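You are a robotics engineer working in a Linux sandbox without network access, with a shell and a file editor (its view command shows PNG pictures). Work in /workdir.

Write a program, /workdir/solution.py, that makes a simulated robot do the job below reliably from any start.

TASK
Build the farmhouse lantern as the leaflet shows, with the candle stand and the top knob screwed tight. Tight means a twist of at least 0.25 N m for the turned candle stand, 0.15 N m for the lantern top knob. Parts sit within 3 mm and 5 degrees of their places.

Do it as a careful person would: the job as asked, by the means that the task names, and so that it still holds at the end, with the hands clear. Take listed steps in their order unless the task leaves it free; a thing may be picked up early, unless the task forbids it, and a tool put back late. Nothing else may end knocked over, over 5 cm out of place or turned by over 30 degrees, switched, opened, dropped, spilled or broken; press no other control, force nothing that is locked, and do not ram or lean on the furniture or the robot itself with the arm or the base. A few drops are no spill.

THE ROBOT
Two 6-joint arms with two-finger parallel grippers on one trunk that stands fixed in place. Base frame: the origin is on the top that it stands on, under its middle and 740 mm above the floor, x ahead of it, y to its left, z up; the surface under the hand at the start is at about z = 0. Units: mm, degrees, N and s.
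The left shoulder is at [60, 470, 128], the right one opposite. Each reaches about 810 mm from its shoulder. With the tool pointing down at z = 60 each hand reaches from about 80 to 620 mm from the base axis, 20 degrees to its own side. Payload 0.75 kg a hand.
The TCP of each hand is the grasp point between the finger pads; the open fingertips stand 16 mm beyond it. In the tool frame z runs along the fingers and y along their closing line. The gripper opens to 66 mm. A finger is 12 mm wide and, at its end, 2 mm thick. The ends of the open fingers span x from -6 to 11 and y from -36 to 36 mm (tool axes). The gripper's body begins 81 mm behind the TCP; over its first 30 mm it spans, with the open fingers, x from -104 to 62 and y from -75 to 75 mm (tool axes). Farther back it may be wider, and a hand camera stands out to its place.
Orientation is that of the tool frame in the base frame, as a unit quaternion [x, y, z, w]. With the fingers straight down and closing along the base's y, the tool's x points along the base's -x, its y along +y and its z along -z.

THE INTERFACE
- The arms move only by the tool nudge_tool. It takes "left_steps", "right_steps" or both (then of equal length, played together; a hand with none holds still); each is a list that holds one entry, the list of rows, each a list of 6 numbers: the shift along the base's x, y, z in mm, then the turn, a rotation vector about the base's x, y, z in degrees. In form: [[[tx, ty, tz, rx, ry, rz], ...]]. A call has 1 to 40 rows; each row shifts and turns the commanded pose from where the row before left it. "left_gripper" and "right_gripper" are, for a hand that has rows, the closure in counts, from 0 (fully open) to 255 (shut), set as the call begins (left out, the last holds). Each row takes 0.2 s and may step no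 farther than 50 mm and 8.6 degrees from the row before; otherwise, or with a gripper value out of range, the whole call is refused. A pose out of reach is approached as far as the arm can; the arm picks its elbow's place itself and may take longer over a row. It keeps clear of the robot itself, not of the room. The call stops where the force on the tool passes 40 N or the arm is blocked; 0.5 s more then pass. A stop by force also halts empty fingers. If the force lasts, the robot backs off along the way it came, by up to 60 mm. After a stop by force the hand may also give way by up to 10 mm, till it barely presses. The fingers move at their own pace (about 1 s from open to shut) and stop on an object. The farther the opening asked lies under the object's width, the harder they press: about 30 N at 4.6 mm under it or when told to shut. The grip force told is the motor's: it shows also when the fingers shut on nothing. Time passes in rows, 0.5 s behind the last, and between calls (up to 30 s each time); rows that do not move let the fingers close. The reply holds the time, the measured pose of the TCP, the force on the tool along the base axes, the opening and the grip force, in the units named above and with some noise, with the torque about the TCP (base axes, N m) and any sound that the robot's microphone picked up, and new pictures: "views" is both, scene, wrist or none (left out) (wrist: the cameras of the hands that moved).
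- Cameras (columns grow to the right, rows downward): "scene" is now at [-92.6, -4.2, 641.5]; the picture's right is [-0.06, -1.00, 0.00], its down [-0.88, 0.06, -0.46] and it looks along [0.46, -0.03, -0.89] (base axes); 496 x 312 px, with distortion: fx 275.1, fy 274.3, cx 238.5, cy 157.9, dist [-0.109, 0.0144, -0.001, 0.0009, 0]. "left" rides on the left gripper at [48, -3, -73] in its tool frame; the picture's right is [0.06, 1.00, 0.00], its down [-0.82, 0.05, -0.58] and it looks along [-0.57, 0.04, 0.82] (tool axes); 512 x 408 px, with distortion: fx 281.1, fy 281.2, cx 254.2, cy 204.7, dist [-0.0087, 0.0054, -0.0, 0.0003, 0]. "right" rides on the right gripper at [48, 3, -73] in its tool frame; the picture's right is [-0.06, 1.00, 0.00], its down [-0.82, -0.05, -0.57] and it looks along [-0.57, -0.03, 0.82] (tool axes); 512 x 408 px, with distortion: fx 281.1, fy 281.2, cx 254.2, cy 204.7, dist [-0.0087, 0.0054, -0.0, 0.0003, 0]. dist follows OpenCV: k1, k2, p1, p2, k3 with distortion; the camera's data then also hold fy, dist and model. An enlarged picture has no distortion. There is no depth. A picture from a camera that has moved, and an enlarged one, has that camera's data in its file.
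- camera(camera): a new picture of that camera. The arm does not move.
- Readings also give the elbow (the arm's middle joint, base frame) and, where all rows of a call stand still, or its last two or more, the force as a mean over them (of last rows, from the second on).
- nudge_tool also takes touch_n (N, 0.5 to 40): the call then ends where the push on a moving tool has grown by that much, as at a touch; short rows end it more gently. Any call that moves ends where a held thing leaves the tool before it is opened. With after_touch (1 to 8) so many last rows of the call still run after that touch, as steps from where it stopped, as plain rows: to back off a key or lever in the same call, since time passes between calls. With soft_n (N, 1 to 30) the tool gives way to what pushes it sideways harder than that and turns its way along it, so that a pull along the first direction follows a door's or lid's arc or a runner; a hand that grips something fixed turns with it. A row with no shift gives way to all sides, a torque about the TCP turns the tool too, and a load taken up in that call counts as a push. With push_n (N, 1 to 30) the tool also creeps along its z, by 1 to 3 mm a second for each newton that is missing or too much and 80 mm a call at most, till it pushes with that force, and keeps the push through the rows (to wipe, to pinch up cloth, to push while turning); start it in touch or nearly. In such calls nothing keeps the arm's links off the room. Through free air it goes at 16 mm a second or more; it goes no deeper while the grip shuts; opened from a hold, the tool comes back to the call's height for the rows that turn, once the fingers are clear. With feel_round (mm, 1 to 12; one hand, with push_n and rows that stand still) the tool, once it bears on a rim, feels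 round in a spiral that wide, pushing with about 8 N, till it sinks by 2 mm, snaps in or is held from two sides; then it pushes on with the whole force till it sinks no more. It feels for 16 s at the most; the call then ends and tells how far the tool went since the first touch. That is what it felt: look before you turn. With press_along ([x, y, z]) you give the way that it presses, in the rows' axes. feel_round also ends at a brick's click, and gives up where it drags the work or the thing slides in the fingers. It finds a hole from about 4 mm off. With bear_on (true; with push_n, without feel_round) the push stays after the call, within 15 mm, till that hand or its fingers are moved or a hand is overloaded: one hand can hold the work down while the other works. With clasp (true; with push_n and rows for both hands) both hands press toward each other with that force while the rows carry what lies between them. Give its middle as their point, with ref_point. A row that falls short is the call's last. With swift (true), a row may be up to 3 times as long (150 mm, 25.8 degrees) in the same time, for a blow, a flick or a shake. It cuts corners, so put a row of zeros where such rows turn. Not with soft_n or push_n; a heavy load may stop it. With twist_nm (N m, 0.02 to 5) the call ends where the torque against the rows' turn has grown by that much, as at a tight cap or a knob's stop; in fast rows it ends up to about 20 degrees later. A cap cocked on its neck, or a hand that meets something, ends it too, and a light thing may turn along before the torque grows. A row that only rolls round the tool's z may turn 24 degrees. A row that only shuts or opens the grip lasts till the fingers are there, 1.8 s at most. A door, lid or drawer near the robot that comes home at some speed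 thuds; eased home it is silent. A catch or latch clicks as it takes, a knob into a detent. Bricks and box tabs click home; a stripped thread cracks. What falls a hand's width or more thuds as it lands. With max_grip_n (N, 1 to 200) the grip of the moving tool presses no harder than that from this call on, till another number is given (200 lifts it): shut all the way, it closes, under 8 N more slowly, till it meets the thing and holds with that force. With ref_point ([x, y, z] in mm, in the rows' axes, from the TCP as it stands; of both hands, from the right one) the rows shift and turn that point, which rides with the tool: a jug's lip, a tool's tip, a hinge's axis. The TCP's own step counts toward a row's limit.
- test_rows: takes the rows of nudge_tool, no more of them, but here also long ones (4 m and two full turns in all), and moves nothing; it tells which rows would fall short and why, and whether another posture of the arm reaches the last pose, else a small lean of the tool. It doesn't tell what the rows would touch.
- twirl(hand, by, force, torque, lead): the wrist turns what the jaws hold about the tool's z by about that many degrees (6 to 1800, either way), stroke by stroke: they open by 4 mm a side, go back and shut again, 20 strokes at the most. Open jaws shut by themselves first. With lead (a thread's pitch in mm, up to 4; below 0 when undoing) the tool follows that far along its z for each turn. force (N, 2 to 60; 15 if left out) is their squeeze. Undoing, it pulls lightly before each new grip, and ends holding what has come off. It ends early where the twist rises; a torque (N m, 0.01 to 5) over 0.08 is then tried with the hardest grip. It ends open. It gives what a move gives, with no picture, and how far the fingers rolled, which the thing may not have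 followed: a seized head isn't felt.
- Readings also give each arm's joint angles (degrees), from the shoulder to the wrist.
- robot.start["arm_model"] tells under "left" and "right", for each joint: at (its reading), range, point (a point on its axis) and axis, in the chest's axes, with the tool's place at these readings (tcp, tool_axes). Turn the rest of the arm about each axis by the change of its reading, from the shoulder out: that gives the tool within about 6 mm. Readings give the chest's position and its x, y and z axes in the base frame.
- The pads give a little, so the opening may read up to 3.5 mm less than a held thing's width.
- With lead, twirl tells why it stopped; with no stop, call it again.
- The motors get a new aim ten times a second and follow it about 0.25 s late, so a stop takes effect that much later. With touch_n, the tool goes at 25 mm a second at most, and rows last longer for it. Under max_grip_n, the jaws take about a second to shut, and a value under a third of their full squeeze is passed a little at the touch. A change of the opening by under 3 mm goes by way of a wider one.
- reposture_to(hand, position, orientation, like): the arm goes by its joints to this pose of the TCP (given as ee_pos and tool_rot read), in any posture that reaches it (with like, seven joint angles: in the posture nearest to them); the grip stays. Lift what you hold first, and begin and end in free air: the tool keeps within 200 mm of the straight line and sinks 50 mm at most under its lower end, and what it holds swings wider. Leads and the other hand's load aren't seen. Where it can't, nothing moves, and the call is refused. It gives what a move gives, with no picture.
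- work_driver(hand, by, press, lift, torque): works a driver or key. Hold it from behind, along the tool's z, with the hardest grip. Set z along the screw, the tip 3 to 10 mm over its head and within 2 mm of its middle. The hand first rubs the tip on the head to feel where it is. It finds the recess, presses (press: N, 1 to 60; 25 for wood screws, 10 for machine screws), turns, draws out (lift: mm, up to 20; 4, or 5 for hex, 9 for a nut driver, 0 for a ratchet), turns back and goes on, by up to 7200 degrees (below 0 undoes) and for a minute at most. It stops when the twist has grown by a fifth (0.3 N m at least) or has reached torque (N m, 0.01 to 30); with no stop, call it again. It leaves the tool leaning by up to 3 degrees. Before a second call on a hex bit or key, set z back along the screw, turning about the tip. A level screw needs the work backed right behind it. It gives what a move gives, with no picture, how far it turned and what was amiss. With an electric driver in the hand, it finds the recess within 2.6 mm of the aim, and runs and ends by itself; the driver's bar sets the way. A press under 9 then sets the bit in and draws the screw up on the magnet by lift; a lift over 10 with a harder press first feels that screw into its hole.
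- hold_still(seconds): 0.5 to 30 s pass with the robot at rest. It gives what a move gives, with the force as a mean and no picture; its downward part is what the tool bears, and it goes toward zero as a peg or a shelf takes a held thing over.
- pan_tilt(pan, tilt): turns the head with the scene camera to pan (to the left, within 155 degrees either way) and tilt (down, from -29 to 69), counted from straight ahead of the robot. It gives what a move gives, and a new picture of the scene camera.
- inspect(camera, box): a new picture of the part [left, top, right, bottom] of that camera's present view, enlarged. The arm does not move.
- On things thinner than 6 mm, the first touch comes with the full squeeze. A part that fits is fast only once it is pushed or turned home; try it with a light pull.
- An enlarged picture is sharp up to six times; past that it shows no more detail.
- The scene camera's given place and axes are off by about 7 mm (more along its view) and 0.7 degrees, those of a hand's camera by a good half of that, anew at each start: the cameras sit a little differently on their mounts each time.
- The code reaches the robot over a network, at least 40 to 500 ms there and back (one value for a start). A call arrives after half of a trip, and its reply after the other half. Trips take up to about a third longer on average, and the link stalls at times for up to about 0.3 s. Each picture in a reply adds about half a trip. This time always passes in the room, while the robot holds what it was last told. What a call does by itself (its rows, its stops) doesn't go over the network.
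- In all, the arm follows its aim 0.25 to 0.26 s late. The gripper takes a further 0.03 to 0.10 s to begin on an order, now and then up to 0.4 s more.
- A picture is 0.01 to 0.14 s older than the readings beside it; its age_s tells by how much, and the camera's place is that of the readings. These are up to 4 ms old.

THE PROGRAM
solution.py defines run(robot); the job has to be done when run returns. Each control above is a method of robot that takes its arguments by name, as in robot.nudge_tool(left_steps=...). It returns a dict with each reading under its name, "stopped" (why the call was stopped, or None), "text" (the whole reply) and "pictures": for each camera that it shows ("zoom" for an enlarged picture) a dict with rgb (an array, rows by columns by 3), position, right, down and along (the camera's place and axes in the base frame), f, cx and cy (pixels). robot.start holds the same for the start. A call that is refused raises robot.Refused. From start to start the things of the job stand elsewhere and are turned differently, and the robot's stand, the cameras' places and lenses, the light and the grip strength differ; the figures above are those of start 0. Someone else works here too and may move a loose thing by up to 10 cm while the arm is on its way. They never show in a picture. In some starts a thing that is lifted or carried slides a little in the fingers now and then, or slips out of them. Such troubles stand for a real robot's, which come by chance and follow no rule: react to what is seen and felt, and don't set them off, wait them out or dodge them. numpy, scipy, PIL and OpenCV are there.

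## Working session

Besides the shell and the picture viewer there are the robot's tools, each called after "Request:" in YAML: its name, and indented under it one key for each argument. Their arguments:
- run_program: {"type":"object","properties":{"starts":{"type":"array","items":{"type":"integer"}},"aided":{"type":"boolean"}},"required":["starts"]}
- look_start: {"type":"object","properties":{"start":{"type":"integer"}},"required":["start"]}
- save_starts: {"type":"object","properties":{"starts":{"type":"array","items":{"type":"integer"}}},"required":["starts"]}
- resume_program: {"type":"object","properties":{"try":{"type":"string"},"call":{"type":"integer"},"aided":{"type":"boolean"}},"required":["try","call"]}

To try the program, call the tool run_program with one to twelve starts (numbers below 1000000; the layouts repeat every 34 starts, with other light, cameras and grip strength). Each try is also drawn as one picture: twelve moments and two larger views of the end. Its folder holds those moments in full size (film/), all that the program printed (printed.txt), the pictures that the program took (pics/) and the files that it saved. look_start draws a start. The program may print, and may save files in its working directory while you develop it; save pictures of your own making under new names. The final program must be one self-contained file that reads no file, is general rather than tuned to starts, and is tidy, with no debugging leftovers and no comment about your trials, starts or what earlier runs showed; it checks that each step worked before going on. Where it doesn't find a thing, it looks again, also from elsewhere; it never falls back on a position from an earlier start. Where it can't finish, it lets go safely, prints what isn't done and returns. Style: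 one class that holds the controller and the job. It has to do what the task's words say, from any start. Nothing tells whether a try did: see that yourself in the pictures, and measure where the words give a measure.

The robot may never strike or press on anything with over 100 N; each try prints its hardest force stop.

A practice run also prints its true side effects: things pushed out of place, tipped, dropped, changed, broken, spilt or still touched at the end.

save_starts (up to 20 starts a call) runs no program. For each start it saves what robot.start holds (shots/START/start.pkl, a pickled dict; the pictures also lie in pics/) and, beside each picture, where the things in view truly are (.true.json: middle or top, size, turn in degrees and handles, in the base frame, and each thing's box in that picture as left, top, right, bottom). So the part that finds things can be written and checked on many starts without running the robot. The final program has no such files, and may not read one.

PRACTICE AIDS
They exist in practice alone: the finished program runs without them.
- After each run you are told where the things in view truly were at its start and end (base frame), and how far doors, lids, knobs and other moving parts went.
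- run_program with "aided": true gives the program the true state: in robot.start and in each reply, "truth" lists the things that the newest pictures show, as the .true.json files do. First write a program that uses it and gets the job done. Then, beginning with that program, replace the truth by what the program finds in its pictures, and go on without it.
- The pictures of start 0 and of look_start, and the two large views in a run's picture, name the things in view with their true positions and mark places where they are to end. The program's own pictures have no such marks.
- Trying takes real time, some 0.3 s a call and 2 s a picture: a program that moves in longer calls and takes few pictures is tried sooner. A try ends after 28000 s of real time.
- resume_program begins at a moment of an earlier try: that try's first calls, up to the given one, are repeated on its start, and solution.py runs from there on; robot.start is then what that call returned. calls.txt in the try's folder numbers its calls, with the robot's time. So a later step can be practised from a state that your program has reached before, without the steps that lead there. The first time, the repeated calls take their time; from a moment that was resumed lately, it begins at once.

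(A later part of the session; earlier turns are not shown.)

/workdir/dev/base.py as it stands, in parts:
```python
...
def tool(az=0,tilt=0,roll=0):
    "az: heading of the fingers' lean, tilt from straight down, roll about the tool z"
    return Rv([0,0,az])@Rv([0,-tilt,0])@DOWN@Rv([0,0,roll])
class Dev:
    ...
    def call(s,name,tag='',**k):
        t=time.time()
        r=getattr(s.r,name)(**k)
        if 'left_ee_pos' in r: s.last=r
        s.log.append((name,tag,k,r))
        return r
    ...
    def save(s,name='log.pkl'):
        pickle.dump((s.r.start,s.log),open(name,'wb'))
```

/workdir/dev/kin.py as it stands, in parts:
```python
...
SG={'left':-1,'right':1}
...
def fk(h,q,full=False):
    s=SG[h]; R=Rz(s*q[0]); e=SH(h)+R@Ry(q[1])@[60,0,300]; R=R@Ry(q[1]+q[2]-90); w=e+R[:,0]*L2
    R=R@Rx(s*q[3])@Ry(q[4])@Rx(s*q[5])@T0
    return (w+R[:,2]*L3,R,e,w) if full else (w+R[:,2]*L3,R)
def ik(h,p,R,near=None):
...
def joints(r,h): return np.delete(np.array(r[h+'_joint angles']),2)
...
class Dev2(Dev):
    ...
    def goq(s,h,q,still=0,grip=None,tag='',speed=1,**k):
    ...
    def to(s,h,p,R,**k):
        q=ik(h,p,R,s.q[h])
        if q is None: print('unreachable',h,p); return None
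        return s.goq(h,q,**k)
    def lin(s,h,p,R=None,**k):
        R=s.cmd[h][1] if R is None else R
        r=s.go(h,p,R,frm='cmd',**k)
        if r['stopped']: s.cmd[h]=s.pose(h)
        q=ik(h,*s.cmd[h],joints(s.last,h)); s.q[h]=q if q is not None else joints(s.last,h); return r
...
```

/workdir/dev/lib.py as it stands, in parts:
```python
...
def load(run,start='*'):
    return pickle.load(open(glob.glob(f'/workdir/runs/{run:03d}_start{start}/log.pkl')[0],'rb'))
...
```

```bash
cd /workdir && rm -f dev/cal.pkl && ls pics runs/003_start0/pics runs/004_start0/pics | head -120; cat shots/0/pics/*scene.true.json | head -c 5000; cat dev/c1.py dev/c2.py dev/mont.py
```

```text
pics:
all.png
leaf.png
m.png

runs/003_start0/pics:
000_left.json
000_left.png
000_right.json
000_right.png
000_scene.json
000_scene.png
058_scene.json
058_scene.png
059_zoom.json
059_zoom.png

runs/004_start0/pics:
000_left.json
000_left.png
000_right.json
000_right.png
000_scene.json
000_scene.png
001_scene.json
001_scene.png
002_zoom.json
002_zoom.png
003_zoom.json
003_zoom.png
004_zoom.json
004_zoom.png
005_zoom.json
005_zoom.png
006_zoom.json
006_zoom.png
007_zoom.json
007_zoom.png
008_zoom.json
008_zoom.png
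009_zoom.json
009_zoom.png
010_zoom.json
010_zoom.png
011_zoom.json
011_zoom.png
012_zoom.json
012_zoom.png
016_right.json
016_right.png
017_zoom.json
017_zoom.png
021_right.json
021_right.png
022_zoom.json
022_zoom.png
026_right.json
026_right.png
027_zoom.json
027_zoom.png
031_right.json
031_right.png
032_zoom.json
032_zoom.png
036_right.json
036_right.png
037_zoom.json
037_zoom.png
041_right.json
041_right.png
042_zoom.json
042_zoom.png
046_right.json
046_right.png
047_zoom.json
047_zoom.png
051_right.json
051_right.png
052_zoom.json
052_zoom.png
056_right.json
056_right.png
057_zoom.json
057_zoom.png
061_right.json
061_right.png
062_zoom.json
062_zoom.png
066_right.json
066_right.png
067_zoom.json
067_zoom.png
070_right.json
070_right.png
072_zoom.json
072_zoom.png
075_right.json
075_right.png
077_zoom.json
077_zoom.png
080_right.json
080_right.png
082_zoom.json
082_zoom.png
085_right.json
085_right.png
087_zoom.json
087_zoom.png
090_right.json
090_right.png
091_zoom.json
091_zoom.png
097_left.json
097_left.png
098_zoom.json
098_zoom.png
102_left.json
102_left.png
103_zoom.json
103_zoom.png
{"time_s": 0.0, "things": [{"name": "lantern floor", "centre": [384.0, 6.0, 22.0], "size": [190.0, 190.0, 43.0], "yaw": -89.0, "tilt": 0, "foot_top_z": [0.0, 43.0], "box": [191, 79, 261, 141]}, {"name": "small glass dish", "centre": [473.0, -357.0, 12.0], "size": [92.0, 92.0, 16.0], "yaw": 169.0, "tilt": 0, "foot_top_z": [4.0, 20.0], "box": [326, 68, 358, 93]}, {"name": "flameless votive", "centre": [471.0, -130.0, 29.0], "size": [34.0, 34.0, 57.0], "yaw": 153.0, "tilt": 0, "foot_top_z": [0.0, 57.0], "box": [263, 72, 276, 90]}, {"name": "glass chimney", "centre": [237.0, -446.0, 31.0], "size": [49.0, 49.0, 62.0], "yaw": -175.0, "tilt": 0, "foot_top_z": [0.0, 62.0], "box": [384, 127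, 412, 154]}, {"name": "lantern rib", "centre": [317.0, 451.0, 13.0], "size": [69.0, 17.0, 200.0], "yaw": -93.0, "tilt": 90, "foot_top_z": [4.0, 21.0], "box": [64, 109, 77, 173]}, {"name": "lantern rib", "centre": [323.0, 403.0, 13.0], "size": [69.0, 17.0, 200.0], "yaw": -93.0, "tilt": 90, "foot_top_z": [4.0, 21.0], "box": [79, 107, 93, 169]}, {"name": "lantern rib", "centre": [312.0, 357.0, 13.0], "size": [69.0, 17.0, 200.0], "yaw": -93.0, "tilt": 90, "foot_top_z": [4.0, 21.0], "box": [93, 108, 109, 172]}, {"name": "lantern rib", "centre": [318.0, 310.0, 13.0], "size": [69.0, 17.0, 200.0], "yaw": -93.0, "tilt": 90, "foot_top_z": [4.0, 21.0], "box": [109, 105, 126, 169]}, {"name": "lantern crown block", "centre": [350.0, -205.0, 38.0], "size": [58.0, 58.0, 68.0], "yaw": -90.0, "tilt": 0, "foot_top_z": [4.0, 72.0], "box": [288, 101, 314, 126]}, {"name": "tin lantern roof", "centre": [273.0, -359.0, 13.0], "size": [83.0, 83.0, 18.0], "yaw": 0.0, "tilt": 0, "foot_top_z": [4.0, 22.0], "box": [344, 124, 373, 150]}, {"name": "boxwood ring", "centre": [160.0, 7.0, 7.0], "size": [56.0, 53.0, 14.0], "yaw": -77.0, "tilt": 0, "foot_top_z": [0.0, 14.0], "box": [218, 172, 240, 193]}, {"name": "large spacer bead", "centre": [126.0, -317.0, 10.0], "size": [25.0, 25.0, 20.0], "yaw": -116.0, "tilt": 0, "foot_top_z": [0.0, 20.0], "box": [353, 181, 364, 192]}, {"name": "turned candle stand", "centre": [441.0, -489.0, 27.0], "size": [58.0, 58.0, 54.0], "yaw": -111.0, "tilt": 0, "foot_top_z": [0.0, 54.0], "box": [374, 70, 401, 97]}, {"name": "lantern top knob", "centre": [242.0, 66.0, 20.0], "size": [32.0, 32.0, 40.0], "yaw": 127.0, "tilt": 0, "foot_top_z": [0.0, 40.0], "box": [198, 145, 211, 161]}, {"name": "lantern rib tray", "centre": [314.0, 380.0, 7.0], "size": [270.0, 310.0, 14.0], "yaw":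 -93.0, "tilt": 0, "foot_top_z": [0.0, 14.0], "box": [32, 93, 147, 194]}, {"name": "lantern parts tray", "centre": [370.0, -285.0, 7.0], "size": [270.0, 310.0, 14.0], "yaw": -90.0, "tilt": 0, "foot_top_z": [0.0, 14.0], "box": [274, 66, 386, 160]}]}from lib import *
import kin
D={};ims=[]
for k,fp in((9,frame([263,11,0],rot_z(-166))),(2,frame([287,127,0],rot_z(-173)))):
    st,log=load(6,k); floor=Node('floor',fp,SHAPES['floor'])
    for h in('left','right'):
        rs=[r for n,t,kk,r in log if t=='fing_'+h]; hand=Node('h',np.eye(4)); m0=mount(rs[0],h); cam=Node('c',m0,None,hand)
        prs=[(View(undist(r['pictures'][h]),cam),Node('f',np.eye(4),Lines(Fingers(r[h+'_grip_width'])),hand)) for r in rs[:3]]
        o=fit(prs,{cam:[3,3,3,.3,.3,.3]},reach=9); print(k,h,'mount',step_between(m0,cam.local),[x.support for x in o])
        rows=[]; hand.shape=Fingers(65.8)
        for i,(n,t,kk,r) in enumerate(log):
            if t!='cal_'+h: continue
            rd=campose(r['pictures'][h])@inverse(m0); hand.pose=rd; v=View(undist(r['pictures'][h]),cam)
            fit([(v,floor)],{hand:[8,8,8,3,3,3]},[hand],reach=35,widths=(8,5,3)); o=fit([(v,floor)],{hand:[8,8,8,3,3,3]},[hand],reach=8)[0]
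            q=kin.ik(h,rd[:3,3],rd[:3,:3],kin.joints(r,h)); qp=kin.joints([x[3] for x in log[:i] if h+'_ee_pos' in x[3]][-1],h)
            rows.append(dict(q=q if q is not None else kin.joints(r,h),qp=qp,rd=rd,true=hand.pose,sup=o.support,n=len(o.points),v=v,r=r))
            if len(rows) in(3,12): ims.append(draw(v,[o],1,.7))
        D[k,h]=(rows,cam.local); print(np.array([x['sup'] for x in rows]).round(1))
        E=np.array([step_between(x['rd'],x['true']) for x in rows]); print(E.mean(0),E.std(0))
pickle.dump(D,open('cal.pkl','wb'))
mont(ims,'/workdir/pics/m.png',4,.8)
from lib import *
import kin
D=pickle.load(open('cal.pkl','rb')); FP={9:frame([263,11,0]),2:frame([287,127,0])}
def FK(h,q): p,R=kin.fk(h,q); return frame(p,R)
def grav(h,q):
    def U(q):
        p,R,e,w=kin.fk(h,q,True); return 9.81e-3*(0.8*(e[2]*.68)+0.7*(e[2]+w[2])/2+.15*w[2]+0.75*(w+R[:,2]*85-R[:,0]*12)[2])
    return np.array([(U(q+d*.01)-U(q-d*.01))/np.radians(.02) for d in np.eye(6)])
for key,(rows,m) in D.items():
    k,h=key; G=[grav(h,x['q']) for x in rows]; F=FP[k]
    for name in('off','off+flex','off+flex+tool','off+flex+play','off+flex+dir'):
        def res(p):
            out=[]
            for x,g in zip(rows,G):
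                dq=p[:6].copy()
                if 'flex' in name: dq-=p[6:12]*g
                if 'play' in name: dq-=p[12:18]*np.tanh(g/.03)
                if 'dir' in name: dq-=p[12:18]*np.sign(x['q']-x['qp'])
                T=FK(h,x['q']+dq)
                if 'tool' in name: T=T@stepped(np.eye(4),p[12:18])
                T=stepped(F,np.r_[p[18:20],0,0,0,p[20]])@inverse(F)@T
                c=inverse(T)@F; e=step_between(x['true']@frame(c[:3,3]),T@frame(c[:3,3])); out.append(e*[1,1,1,4,4,4])
            return np.r_[np.ravel(out),p[:18]*.05,p[18:]*2]
        s=least_squares(res,np.zeros(21)); E=s.fun[:-21].reshape(-1,6)/[1,1,1,4,4,4]
        print(key,name.ljust(14),'rms',E.std(0),'off',s.x[:6].round(1),'flex',s.x[7:11].round(2),'x',s.x[12:18].round(1) if name.count('+')>1 else '')
import sys,pickle,re,numpy as np,cv2
from PIL import Image
def mont(ims,out,cols=3,scale=1,labels=None):
    H=max(i.shape[0] for i in ims);W=max(i.shape[1] for i in ims); rows=(len(ims)+cols-1)//cols
    M=np.zeros((rows*H,cols*W,3),np.uint8)
    for k,im in enumerate(ims):
        im=np.ascontiguousarray(im).copy()
        if im.ndim==2: im=np.dstack([im]*3)
        if labels: cv2.putText(im,labels[k],(4,16),0,.55,(255,255,0),1,cv2.LINE_AA)
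        M[k//cols*H:k//cols*H+im.shape[0],k%cols*W:k%cols*W+im.shape[1]]=im
    if scale!=1: M=cv2.resize(M,None,fx=scale,fy=scale,interpolation=cv2.INTER_AREA if scale<1 else cv2.INTER_CUBIC)
    Image.fromarray(M).save(out)
if __name__=='__main__':
    st,log=pickle.load(open(sys.argv[1]+'/log.pkl','rb')); ims=[];lb=[]
    for i,(n,tag,k,r) in enumerate(log):
        if re.search(sys.argv[2],tag):
            for c,p in r['pictures'].items(): ims.append(p['rgb']);lb.append(f'{i} {tag}')
    mont(ims,'/workdir/pics/m.png',int(sys.argv[3]) if len(sys.argv)>3 else 3,float(sys.argv[4]) if len(sys.argv)>4 else 1,lb)
```

View /workdir/start0/pics/000_scene.png

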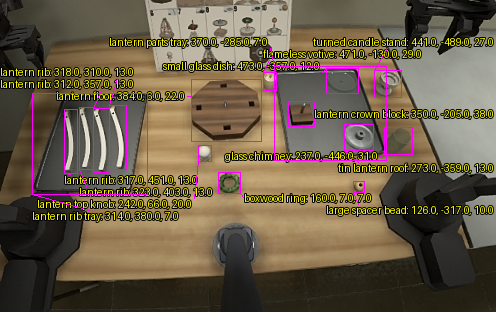

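View /workdir/pics/leaf.png

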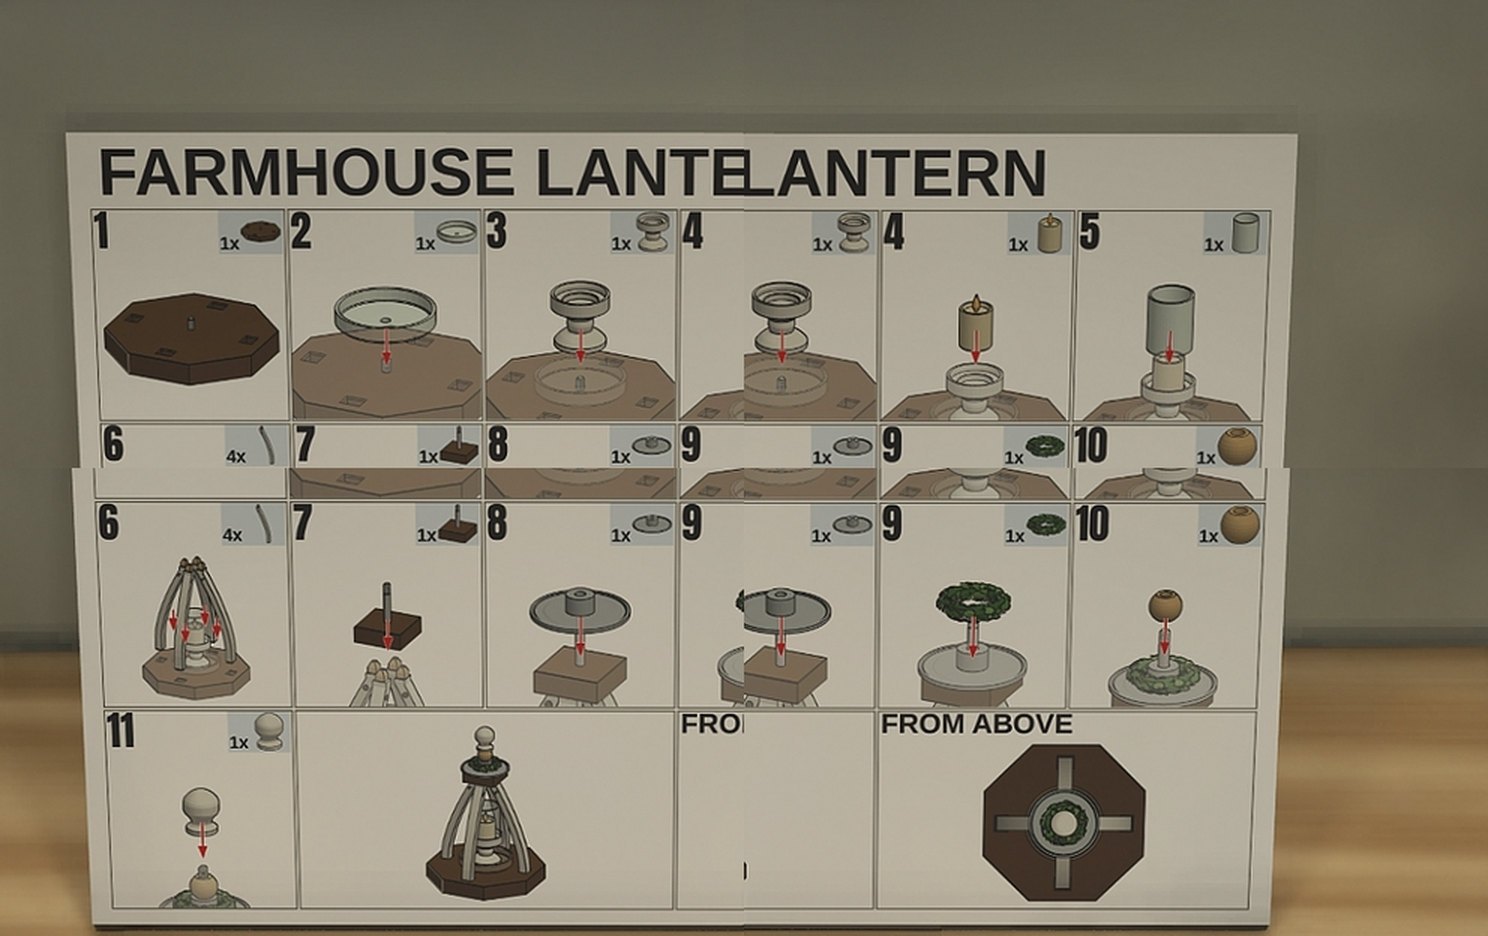

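View /workdir/pics/all.png

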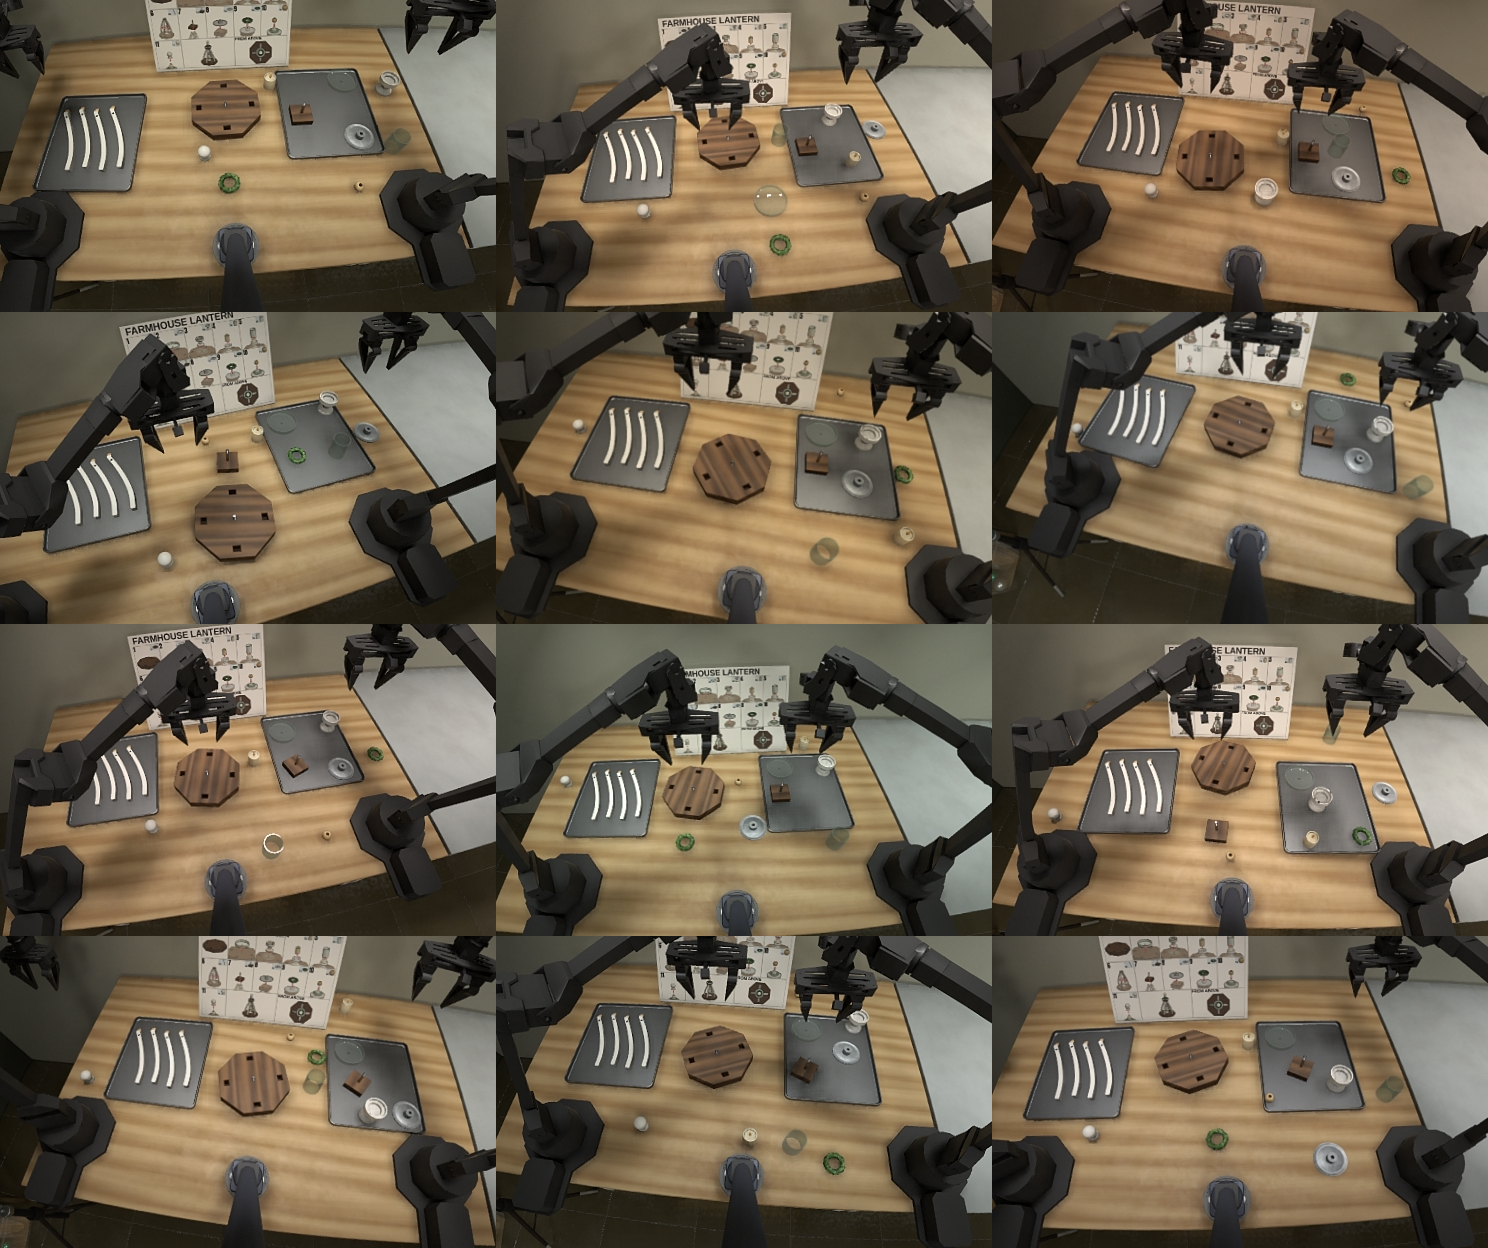

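```bash
cd /workdir && cat > solution.py <<'EOF'
import sys,os,time
sys.path.insert(0,'/workdir/dev')
from kin import *
def run(robot):
    d=Dev2(robot); d.quiet=1; T={}
    park={h:ik(h,[250,-480*SG[h],330],tool(0,10)) for h in SG}
    for h in SG: d.goq(h,park[h])
    r=d.call('pan_tilt','wide',pan=0,tilt=58); pic=r['pictures']['scene']
    for o in r['truth']: T[o['name'].split()[-1]]=o
    F=np.array(T['floor']['centre']); out=[]
    for h,p,R in(('left',[270,40,200],tool(-60,40)),('right',[270,0,290],tool(40,60,30)),('right',[300,-300,130],tool(30,10))):
        q=ik(h,p,R); d.goq(h,q-3); 
        def go(dq,still=0):
            r=d.goq(h,q+dq,still=still); out.append((h,q+dq,r,dq))
        for dq in(0,0,0,.3,.6,.9,.6,.3,0,-.3,-.6,-.9,-1.2,-1.5,-1.8,-2.1,-2.4,-3): go(dq)
        go(-3,15); go(0); go(0,15); go(3,2); go(0,2)
        d.goq(h,park[h])
    pickle.dump(out,open('lag.pkl','wb'))
    h='left'; d.quiet=0
    R=tool(-70,25); P=F*[1,1,0]+[60,130,0]
    d.to(h,P+[0,0,120],R,grip=255,tag='above'); d.lin(h,P+[0,0,27],still=2,tag='down')
    for i in range(14):
        r=d.lin(h,P+[0,-10*i-10,27],step=5,tag='push')
    d.lin(h,P+[0,-130,150],tag='up'); d.goq(h,park[h])
    r=d.call('camera','end',camera='scene')
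    d.save()
EOF
```

```text
(no output)
```

Request:
run_program:
  starts: [9]
  aided: true

```text
start 9: the program ran to its end; ended at 132 s after 97 calls; force stops 0; side effects: none; picture: runs/007_start9/film.png
truly, at the start (base frame, mm): lantern floor middle [263.0, 11.0, 22.0], turned -166.0 degrees; small glass dish middle [408.0, -270.0, 12.0], turned 0.0 degrees; flameless votive middle [599.0, -274.0, 29.0], turned -176.0 degrees; glass chimney middle [278.0, -155.0, 31.0], turned 86.0 degrees; lantern rib middle [320.0, 366.0, 13.0], turned -90.0 degrees; lantern rib middle [328.0, 319.0, 13.0], turned -90.0 degrees; lantern rib middle [320.0, 272.0, 13.0], turned -90.0 degrees; lantern rib middle [328.0, 225.0, 13.0], turned -90.0 degrees; lantern crown block middle [298.0, -284.0, 38.0], turned 146.0 degrees; tin lantern roof middle [219.0, -424.0, 13.0], turned -120.0 degrees; boxwood ring middle [380.0, -170.0, 7.0], turned -55.0 degrees; large spacer bead middle [445.0, -89.0, 10.0], turned 24.0 degrees; turned candle stand middle [204.0, -308.0, 31.0], turned -136.0 degrees; lantern top knob middle [222.0, 498.0, 20.0], turned 40.0 degrees; lantern parts tray middle [320.0, -335.0, 7.0], turned -90.0 degrees; lantern rib tray middle [320.0, 295.0, 7.0], turned -90.0 degrees
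truly, at the end (base frame, mm): lantern floor middle [238.0, -33.0, 22.0], turned 167.0 degrees; small glass dish middle [408.0, -270.0, 12.0], turned 0.0 degrees; flameless votive middle [599.0, -274.0, 29.0], turned -176.0 degrees; glass chimney middle [278.0, -155.0, 31.0], turned 86.0 degrees; lantern rib middle [320.0, 366.0, 13.0], turned -90.0 degrees; lantern rib middle [328.0, 319.0, 13.0], turned -90.0 degrees; lantern rib middle [320.0, 272.0, 13.0], turned -90.0 degrees; lantern rib middle [328.0, 225.0, 13.0], turned -90.0 degrees; lantern crown block middle [298.0, -284.0, 38.0], turned 146.0 degrees; tin lantern roof middle [219.0, -424.0, 13.0], turned -120.0 degrees; boxwood ring middle [380.0, -170.0, 7.0], turned -55.0 degrees; large spacer bead middle [445.0, -89.0, 10.0], turned 24.0 degrees; turned candle stand middle [250.0, -340.0, 31.0], turned -142.0 degrees; lantern top knob middle [222.0, 498.0, 20.0], turned 40.0 degrees; lantern parts tray middle [320.0, -335.0, 7.0], turned -90.0 degrees; lantern rib tray middle [320.0, 295.0, 7.0], turned -90.0 degrees
79 above left t 110.3 p [322.8 143.6 124.8] err [-0.2  2.6  4.8] [-0.4 -0.2  0.1] F [0.8, -0.3, 2.2] T [0.11, 0.07, -0.04] w 0.2 22.0  
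80 down left t 112.1 p [322.3 143.5  32.1] err [-0.7  2.5  5.1] [-0.6 -0.2  0.2] F [-0.3, -0.2, 2.7] T [0.1, 0.1, -0.05] w 0.2 22.1  
81 push left t 113.0 p [321.2 137.5  28. ] err [-1.8  6.5  1. ] [-0.2  0.2  0.2] F [-2.8, 2.7, 0.1] T [-0.06, -0.01, 0.03] w 0.2 21.8  
82 push left t 114.0 p [321.  126.6  28.2] err [-2.   5.6  1.2] [-0.3  0.   0.2] F [-3.2, 4.0, 0.7] T [-0.08, -0.13, 0.05] w 0.2 22.2  
83 push left t 115.0 p [320.8 118.   26.9] err [-2.2  7.  -0.1] [-0.2 -0.   0.3] F [-2.4, 4.8, 0.9] T [-0.09, -0.13, 0.07] w 0.2 22.3  
84 push left t 116.0 p [321.4 106.7  27.1] err [-1.6  5.7  0.1] [-0.2 -0.   0.3] F [-3.6, 3.9, 0.4] T [-0.14, -0.08, 0.05] w 0.2 22.3  
85 push left t 117.0 p [323.9  99.9  27.1] err [0.9 8.9 0.1] [-0.1 -0.   0.6] F [-3.6, 7.9, 3.9] T [-0.16, -0.08, 0.0] w 0.2 21.7  
86 push left t 118.0 p [327.7  91.7  27.6] err [ 4.7 10.7  0.6] [ 0.  -0.1  1. ] F [-3.1, 9.8, 5.6] T [-0.23, -0.05, 0.0] w 0.2 22.4  
87 push left t 118.9 p [330.5  82.5  27.6] err [ 7.5 11.5  0.6] [-0.2 -0.1  1.2] F [-3.1, 8.7, 4.1] T [-0.19, -0.03, -0.01] w 0.2 22.2  
88 push left t 119.9 p [331.1  73.   27.6] err [ 8.1 12.   0.6] [-0.2 -0.2  1.4] F [-1.0, 8.3, 2.9] T [-0.17, -0.07, 0.01] w 0.2 22.2  
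89 push left t 120.9 p [332.1  63.7  28.3] err [ 9.1 12.7  1.3] [-0.1 -0.3  1.4] F [-1.8, 9.8, 5.0] T [-0.19, -0.04, 0.04] w 0.2 22.3  
90 push left t 121.9 p [332.6  55.   28.4] err [ 9.6 14.   1.4] [-0.1 -0.2  1.7] F [-1.9, 9.5, 4.4] T [-0.21, -0.05, 0.02] w 0.2 21.8  
91 push left t 122.8 p [333.5  44.9  28.2] err [10.5 13.9  1.2] [-0.2 -0.3  1.6] F [-1.8, 9.1, 3.0] T [-0.19, -0.06, 0.04] w 0.2 21.9  
92 push left t 123.8 p [334.5  34.2  28.5] err [11.5 13.2  1.5] [-0.2 -0.3  1.7] F [-1.5, 8.7, 3.3] T [-0.22, -0.06, 0.02] w 0.2 22.0  
93 push left t 124.8 p [336.2  25.1  28.9] err [13.2 14.1  1.9] [-0.2 -0.4  1.7] F [-2.1, 9.2, 5.5] T [-0.2, -0.05, -0.01] w 0.2 22.3  
94 push left t 125.8 p [337.4  15.5  28.5] err [14.4 14.5  1.5] [-0.3 -0.4  2. ] F [-1.4, 10.8, 5.3] T [-0.16, 0.02, -0.02] w 0.2 22.5  
95 up left t 127.3 p [322.2  12.  133.1] err [ -0.8   1.  -16.9] [ 1.2  0.9 -0.1] F [-0.3, -0.9, -3.0] T [-0.07, -0.04, 0.04] w 0.2 21.8
```

```bash
cd /workdir/dev && cat > c4.py <<'EOF'
from lib import *
import kin
out=pickle.load(open('/workdir/runs/007_start9/lag.pkl','rb'))
def qread(r,h):
    q=kin.joints(r,h); 
    J=np.array([(kin.fk(h,q+d*.01)[0]-kin.fk(h,q)[0])/.01 for d in np.eye(6)]).T
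    e=np.array(r[h+'_ee_pos'])-kin.fk(h,q)[0]
    return q+J.T@np.linalg.solve(J@J.T+np.eye(3)*2,e),e
for i,(h,qc,r,dq) in enumerate(out):
    q,e=qread(r,h)
    if i%23==0: print(h,qc)
    print('%5.1f t%6.1f'%(dq,r['time_s']),'meas',q-(qc-dq),'lag',qc-q,'e',e.round(1))
EOF
python3 c4.py
```

```text
left [ 65.42   0.02 104.45  -5.96  35.8    9.  ]
  0.0 t  10.8 meas [ 0.38 -0.31 -0.17 -1.34 -0.09  1.2 ] lag [-0.38  0.31  0.17  1.34  0.09 -1.2 ] e [-0.1  0.1  0.9]
  0.0 t  11.6 meas [ 0.36 -0.32 -0.03 -1.24 -0.06  1.2 ] lag [-0.36  0.32  0.03  1.24  0.06 -1.2 ] e [-0.   0.4  0.5]
  0.0 t  12.4 meas [ 0.36 -0.3  -0.01 -1.24 -0.05  1.2 ] lag [-0.36  0.3   0.01  1.24  0.05 -1.2 ] e [-0.   0.5  0.2]
  0.3 t  13.2 meas [ 0.43 -0.15  0.48 -1.05 -0.07  1.4 ] lag [-0.13  0.45 -0.18  1.35  0.37 -1.1 ] e [ 0.3  0.4 -0.1]
  0.6 t  14.0 meas [ 0.66  0.34  0.57 -0.44  0.73  1.5 ] lag [-0.06  0.26  0.03  1.04 -0.13 -0.9 ] e [0.1 0.3 0.1]
  0.9 t  14.7 meas [ 1.08  0.49  0.82 -0.44  0.84  2.  ] lag [-0.18  0.41  0.08  1.34  0.06 -1.1 ] e [-0.2  0.4 -0.7]
  0.6 t  15.5 meas [ 1.07  0.55  0.8  -0.44  0.84  1.9 ] lag [-0.47  0.05 -0.2   1.04 -0.24 -1.3 ] e [-0.1  0.4 -0.3]
  0.3 t  16.3 meas [ 0.6   0.52  0.76 -0.33  0.73  1.1 ] lag [-0.3  -0.22 -0.46  0.63 -0.43 -0.8 ] e [-0.3  0.1  0.3]
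  0.0 t  17.1 meas [ 0.5   0.51  0.59 -0.73  0.34  1.1 ] lag [-0.5  -0.51 -0.59  0.73 -0.34 -1.1 ] e [-0.3  0.3  0.2]
 -0.3 t  17.9 meas [ 0.07  0.49  0.52 -1.14 -0.09  0.8 ] lag [-0.37 -0.79 -0.82  0.84 -0.21 -1.1 ] e [0.  0.  0.9]
 -0.6 t  18.6 meas [-0.19  0.39  0.01 -1.53 -0.14  0.4 ] lag [-0.41 -0.99 -0.61  0.93 -0.46 -1.  ] e [-0.5  0.4  0.1]
 -0.9 t  19.4 meas [-0.6   0.08 -0.19 -1.53 -0.64 -0.2 ] lag [-0.3  -0.98 -0.71  0.63 -0.26 -0.7 ] e [-0.4  0.4  0.2]
 -1.2 t  20.2 meas [-0.99 -0.29 -0.42 -1.53 -0.96 -0.7 ] lag [-0.21 -0.91 -0.78  0.33 -0.24 -0.5 ] e [-0.4  0.2  0.2]
 -1.5 t  21.0 meas [-1.24 -0.66 -0.73 -1.94 -1.37 -0.9 ] lag [-0.26 -0.84 -0.77  0.44 -0.13 -0.6 ] e [-0.   0.3  0.1]
 -1.8 t  21.7 meas [-1.66 -0.81 -0.89 -2.14 -1.54 -1.4 ] lag [-0.14 -0.99 -0.91  0.34 -0.26 -0.4 ] e [0.  0.7 0.1]
 -2.1 t  22.5 meas [-1.98 -1.11 -1.17 -2.25 -1.88 -1.8 ] lag [-0.12 -0.99 -0.93  0.15 -0.22 -0.3 ] e [0.4 0.3 0.8]
 -2.4 t  23.3 meas [-2.2  -1.41 -1.49 -2.93 -2.46 -1.9 ] lag [-0.2  -0.99 -0.91  0.53  0.06 -0.5 ] e [-0.3  0.2 -0.6]
 -3.0 t  24.1 meas [-2.79 -2.   -2.04 -3.33 -3.27 -2.5 ] lag [-0.21 -1.   -0.96  0.33  0.27 -0.5 ] e [-0.4  0.1  0.5]
 -3.0 t  27.9 meas [-2.81 -2.07 -2.19 -3.43 -3.25 -2.5 ] lag [-0.19 -0.93 -0.81  0.43  0.25 -0.5 ] e [-0.3  0.3 -0.2]
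  0.0 t  28.9 meas [-0.   -0.36 -0.17 -1.03 -0.14  0.5 ] lag [ 0.    0.36  0.17  1.03  0.14 -0.5 ] e [-0.4  0.4 -0.4]
  0.0 t  32.6 meas [ 0.03 -0.3   0.08 -0.95 -0.16  0.6 ] lag [-0.03  0.3  -0.08  0.95  0.16 -0.6 ] e [0.3 0.5 0.3]
  3.0 t  34.0 meas [2.96 2.55 3.23 2.46 2.69 3.6 ] lag [ 0.04  0.45 -0.23  0.54  0.31 -0.6 ] e [-0.1  0.8  0.3]
  0.0 t  35.4 meas [ 0.32  0.57  1.14 -0.63  0.15  0.9 ] lag [-0.32 -0.57 -1.14  0.63 -0.15 -0.9 ] e [-0.5  0.4 -0.7]
right [ 77.81   1.78  95.14 -52.06  42.32  94.69]
  0.0 t  46.5 meas [ 0.13 -0.26 -0.25 -0.72  0.14  0.31] lag [-0.13  0.26  0.25  0.72 -0.14 -0.31] e [-0.4 -0.5 -0.1]
  0.0 t  47.3 meas [ 0.12 -0.19 -0.22 -0.73  0.19  0.31] lag [-0.12  0.19  0.22  0.73 -0.19 -0.31] e [-0.3  0.  -0.1]
  0.0 t  48.0 meas [ 0.12 -0.18 -0.18 -0.72  0.2   0.31] lag [-0.12  0.18  0.18  0.72 -0.2  -0.31] e [-0.3 -0.1 -0.5]
  0.3 t  48.8 meas [ 0.3   0.16  0.1  -0.23  0.52  0.51] lag [ 0.    0.14  0.2   0.53 -0.22 -0.21] e [-0.1 -0.4  0.2]
  0.6 t  49.6 meas [ 0.67  0.49  0.59 -0.44  0.61  1.51] lag [-0.07  0.11  0.01  1.04 -0.01 -0.91] e [ 0.2 -0.3  0. ]
  0.9 t  50.4 meas [0.86 0.85 0.72 0.18 1.12 1.31] lag [ 0.04  0.05  0.18  0.72 -0.22 -0.41] e [-0.6 -0.2  0.1]
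  0.6 t  51.1 meas [0.86 0.83 0.8  0.56 1.14 0.51] lag [-0.26 -0.23 -0.2   0.04 -0.54  0.09] e [ 0.3 -0.6  0.5]
  0.3 t  51.9 meas [0.58 0.86 0.77 0.06 0.61 0.51] lag [-0.28 -0.56 -0.47  0.24 -0.31 -0.21] e [ 0.1 -0.3  0.4]
  0.0 t  52.7 meas [ 0.33  0.83  0.42 -0.12  0.53  0.21] lag [-0.33 -0.83 -0.42  0.12 -0.53 -0.21] e [-0.4 -0.4  0.3]
 -0.3 t  53.5 meas [ 0.22  0.84  0.26 -1.04  0.4   0.51] lag [-0.52 -1.14 -0.56  0.74 -0.7  -0.81] e [-0.3 -0.2  0.7]
 -0.6 t  54.3 meas [-0.18  0.83  0.04 -1.12 -0.15  0.01] lag [-0.42 -1.43 -0.64  0.52 -0.45 -0.61] e [-0.3 -0.6  0.1]
 -0.9 t  55.0 meas [-0.45  0.75 -0.4  -1.54 -0.36 -0.19] lag [-0.45 -1.65 -0.5   0.64 -0.54 -0.71] e [ 0.3 -0.6  0.2]
 -1.2 t  55.8 meas [-0.92  0.23 -0.7  -1.53 -0.87 -1.09] lag [-0.28 -1.43 -0.5   0.33 -0.33 -0.11] e [ 0.  -0.5  0.4]
 -1.5 t  56.6 meas [-1.13  0.07 -1.01 -1.94 -0.98 -1.09] lag [-0.37 -1.57 -0.49  0.44 -0.52 -0.41] e [ 0.1 -0.4  0.1]
 -1.8 t  57.4 meas [-1.55 -0.53 -1.3  -1.94 -1.57 -1.59] lag [-0.25 -1.27 -0.5   0.14 -0.23 -0.21] e [ 0.4 -0.5  0. ]
 -2.1 t  58.4 meas [-1.79 -0.7  -1.66 -2.22 -1.68 -1.99] lag [-0.31 -1.4  -0.44  0.12 -0.42 -0.11] e [-0.2 -0.3 -0.6]
 -2.4 t  59.1 meas [-2.01 -0.91 -1.82 -2.74 -1.9  -1.89] lag [-0.39 -1.49 -0.58  0.34 -0.5  -0.51] e [-0.1 -0.2  0.1]
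 -3.0 t  59.9 meas [-2.52 -1.63 -2.07 -3.93 -2.86 -2.09] lag [-0.48 -1.37 -0.93  0.93 -0.14 -0.91] e [ 0.1 -0.5 -0.2]
 -3.0 t  63.7 meas [-2.58 -1.77 -2.22 -3.95 -2.96 -2.09] lag [-0.42 -1.23 -0.78  0.95 -0.04 -0.91] e [ 0.6 -0.8  0.5]
  0.0 t  64.7 meas [ 0.39  0.36 -0.54 -1.34  0.3   0.71] lag [-0.39 -0.36  0.54  1.34 -0.3  -0.71] e [-0.1 -0.2  0.6]
  0.0 t  68.5 meas [ 0.39  0.39 -0.18 -1.23  0.42  0.91] lag [-0.39 -0.39  0.18  1.23 -0.42 -0.91] e [-0.  -0.3 -0.2]
  3.0 t  69.8 meas [3.07 2.94 2.7  2.46 3.14 3.01] lag [-0.07  0.06  0.3   0.54 -0.14 -0.01] e [ 0.2 -0.6  0.3]
  0.0 t  71.2 meas [ 0.32  1.13  0.82 -0.42  0.44  0.31] lag [-0.32 -1.13 -0.82  0.42 -0.44 -0.31] e [-0.3 -0.5  0.2]
right [ 36.02 -15.21 126.02  -1.21  59.25   6.55]
  0.0 t  80.0 meas [-0.11 -0.89 -0.3   0.02  0.46 -0.45] lag [ 0.11  0.89  0.3  -0.02 -0.46  0.45] e [-0.2 -0.1 -0.1]
  0.0 t  80.8 meas [-0.12 -0.88 -0.23  0.02  0.44 -0.35] lag [ 0.12  0.88  0.23 -0.02 -0.44  0.35] e [0. 0. 0.]
  0.0 t  81.5 meas [-0.16 -0.9  -0.17 -0.01  0.49 -0.35] lag [ 0.16  0.9   0.17  0.01 -0.49  0.35] e [-0.2 -0.5 -0.2]
  0.3 t  82.3 meas [ 0.07 -0.48  0.    0.41  0.66 -0.25] lag [ 0.23  0.78  0.3  -0.11 -0.36  0.55] e [-0.1 -0.2 -0.2]
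  0.6 t  83.1 meas [ 0.22 -0.42  0.48  0.94  0.87 -0.15] lag [ 0.38  1.02  0.12 -0.34 -0.27  0.75] e [-0.2  0.2  0.2]
  0.9 t  83.9 meas [ 0.71 -0.03  0.7   0.93  1.29  0.35] lag [ 0.19  0.93  0.2  -0.03 -0.39  0.55] e [-0.4  0.   0.1]
  0.6 t  84.7 meas [ 0.59 -0.03  0.72  1.02  1.3   0.15] lag [ 0.01  0.63 -0.12 -0.42 -0.7   0.45] e [-0.4 -0.2 -0. ]
  0.3 t  85.4 meas [ 0.27 -0.02  0.68  0.61  1.07 -0.05] lag [ 0.03  0.32 -0.38 -0.31 -0.77  0.35] e [-0.1 -0.2  0.2]
  0.0 t  86.2 meas [ 0.1  -0.01  0.52  0.32  0.89 -0.15] lag [-0.1   0.01 -0.52 -0.32 -0.89  0.15] e [-0.4 -0.2 -0.1]
 -0.3 t  87.0 meas [-0.41 -0.12  0.32  0.22  0.39 -0.65] lag [ 0.11 -0.18 -0.62 -0.52 -0.69  0.35] e [-0.4 -0.2 -0.1]
 -0.6 t  87.8 meas [-0.76 -0.41 -0.06 -0.15  0.3  -1.05] lag [ 0.16 -0.19 -0.54 -0.45 -0.9   0.45] e [-0.7  0.  -0.2]
 -0.9 t  88.5 meas [-0.99 -0.6  -0.38 -0.37 -0.22 -1.25] lag [ 0.09 -0.3  -0.52 -0.53 -0.68  0.35] e [-0.4 -0.  -0.1]
 -1.2 t  89.3 meas [-1.21 -1.22 -0.37 -0.78 -0.81 -1.45] lag [ 0.01  0.02 -0.83 -0.42 -0.39  0.25] e [-0.4 -0.2 -0.1]
 -1.5 t  90.1 meas [-1.33 -1.27 -0.96 -1.29 -0.82 -1.45] lag [-0.17 -0.23 -0.54 -0.21 -0.68 -0.05] e [-0.3 -0.3 -0.4]
 -1.8 t  90.9 meas [-1.96 -1.59 -1.06 -1.21 -1.21 -2.15] lag [ 0.16 -0.21 -0.74 -0.59 -0.59  0.35] e [-0.2 -0.5 -0.3]
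 -2.1 t  91.7 meas [-2.18 -1.89 -1.59 -1.52 -1.38 -2.85] lag [ 0.08 -0.21 -0.51 -0.58 -0.72  0.75] e [-0.2 -0.6  0.4]
 -2.4 t  92.4 meas [-2.47 -2.23 -1.6  -1.86 -1.92 -3.05] lag [ 0.07 -0.17 -0.8  -0.54 -0.48  0.65] e [-0.4  0.2  0.1]
 -3.0 t  93.2 meas [-3.33 -2.68 -2.1  -2.19 -2.75 -3.75] lag [ 0.33 -0.32 -0.9  -0.81 -0.25  0.75] e [-0.1 -0.1 -0.2]
 -3.0 t  97.0 meas [-3.35 -2.78 -2.3  -2.25 -2.69 -3.75] lag [ 0.35 -0.22 -0.7  -0.75 -0.31  0.75] e [-0.6  0.2  0.3]
  0.0 t  98.0 meas [-0.22 -0.9  -0.18 -0.09 -0.12 -0.35] lag [0.22 0.9  0.18 0.09 0.12 0.35] e [-0.3 -0.2 -0.2]
  0.0 t 101.8 meas [-0.14 -0.66 -0.05  0.1   0.08 -0.35] lag [ 0.14  0.66  0.05 -0.1  -0.08  0.35] e [-0.3 -0.4 -0.6]
  3.0 t 103.1 meas [2.81 2.18 2.8  3.14 3.39 2.65] lag [ 0.19  0.82  0.2  -0.14 -0.39  0.35] e [-0.4  0.   0.1]
  0.0 t 104.5 meas [-0.22  0.35  0.54  0.42  0.73 -0.55] lag [ 0.22 -0.35 -0.54 -0.42 -0.73  0.55] e [-0.5 -0.4 -0. ]
```

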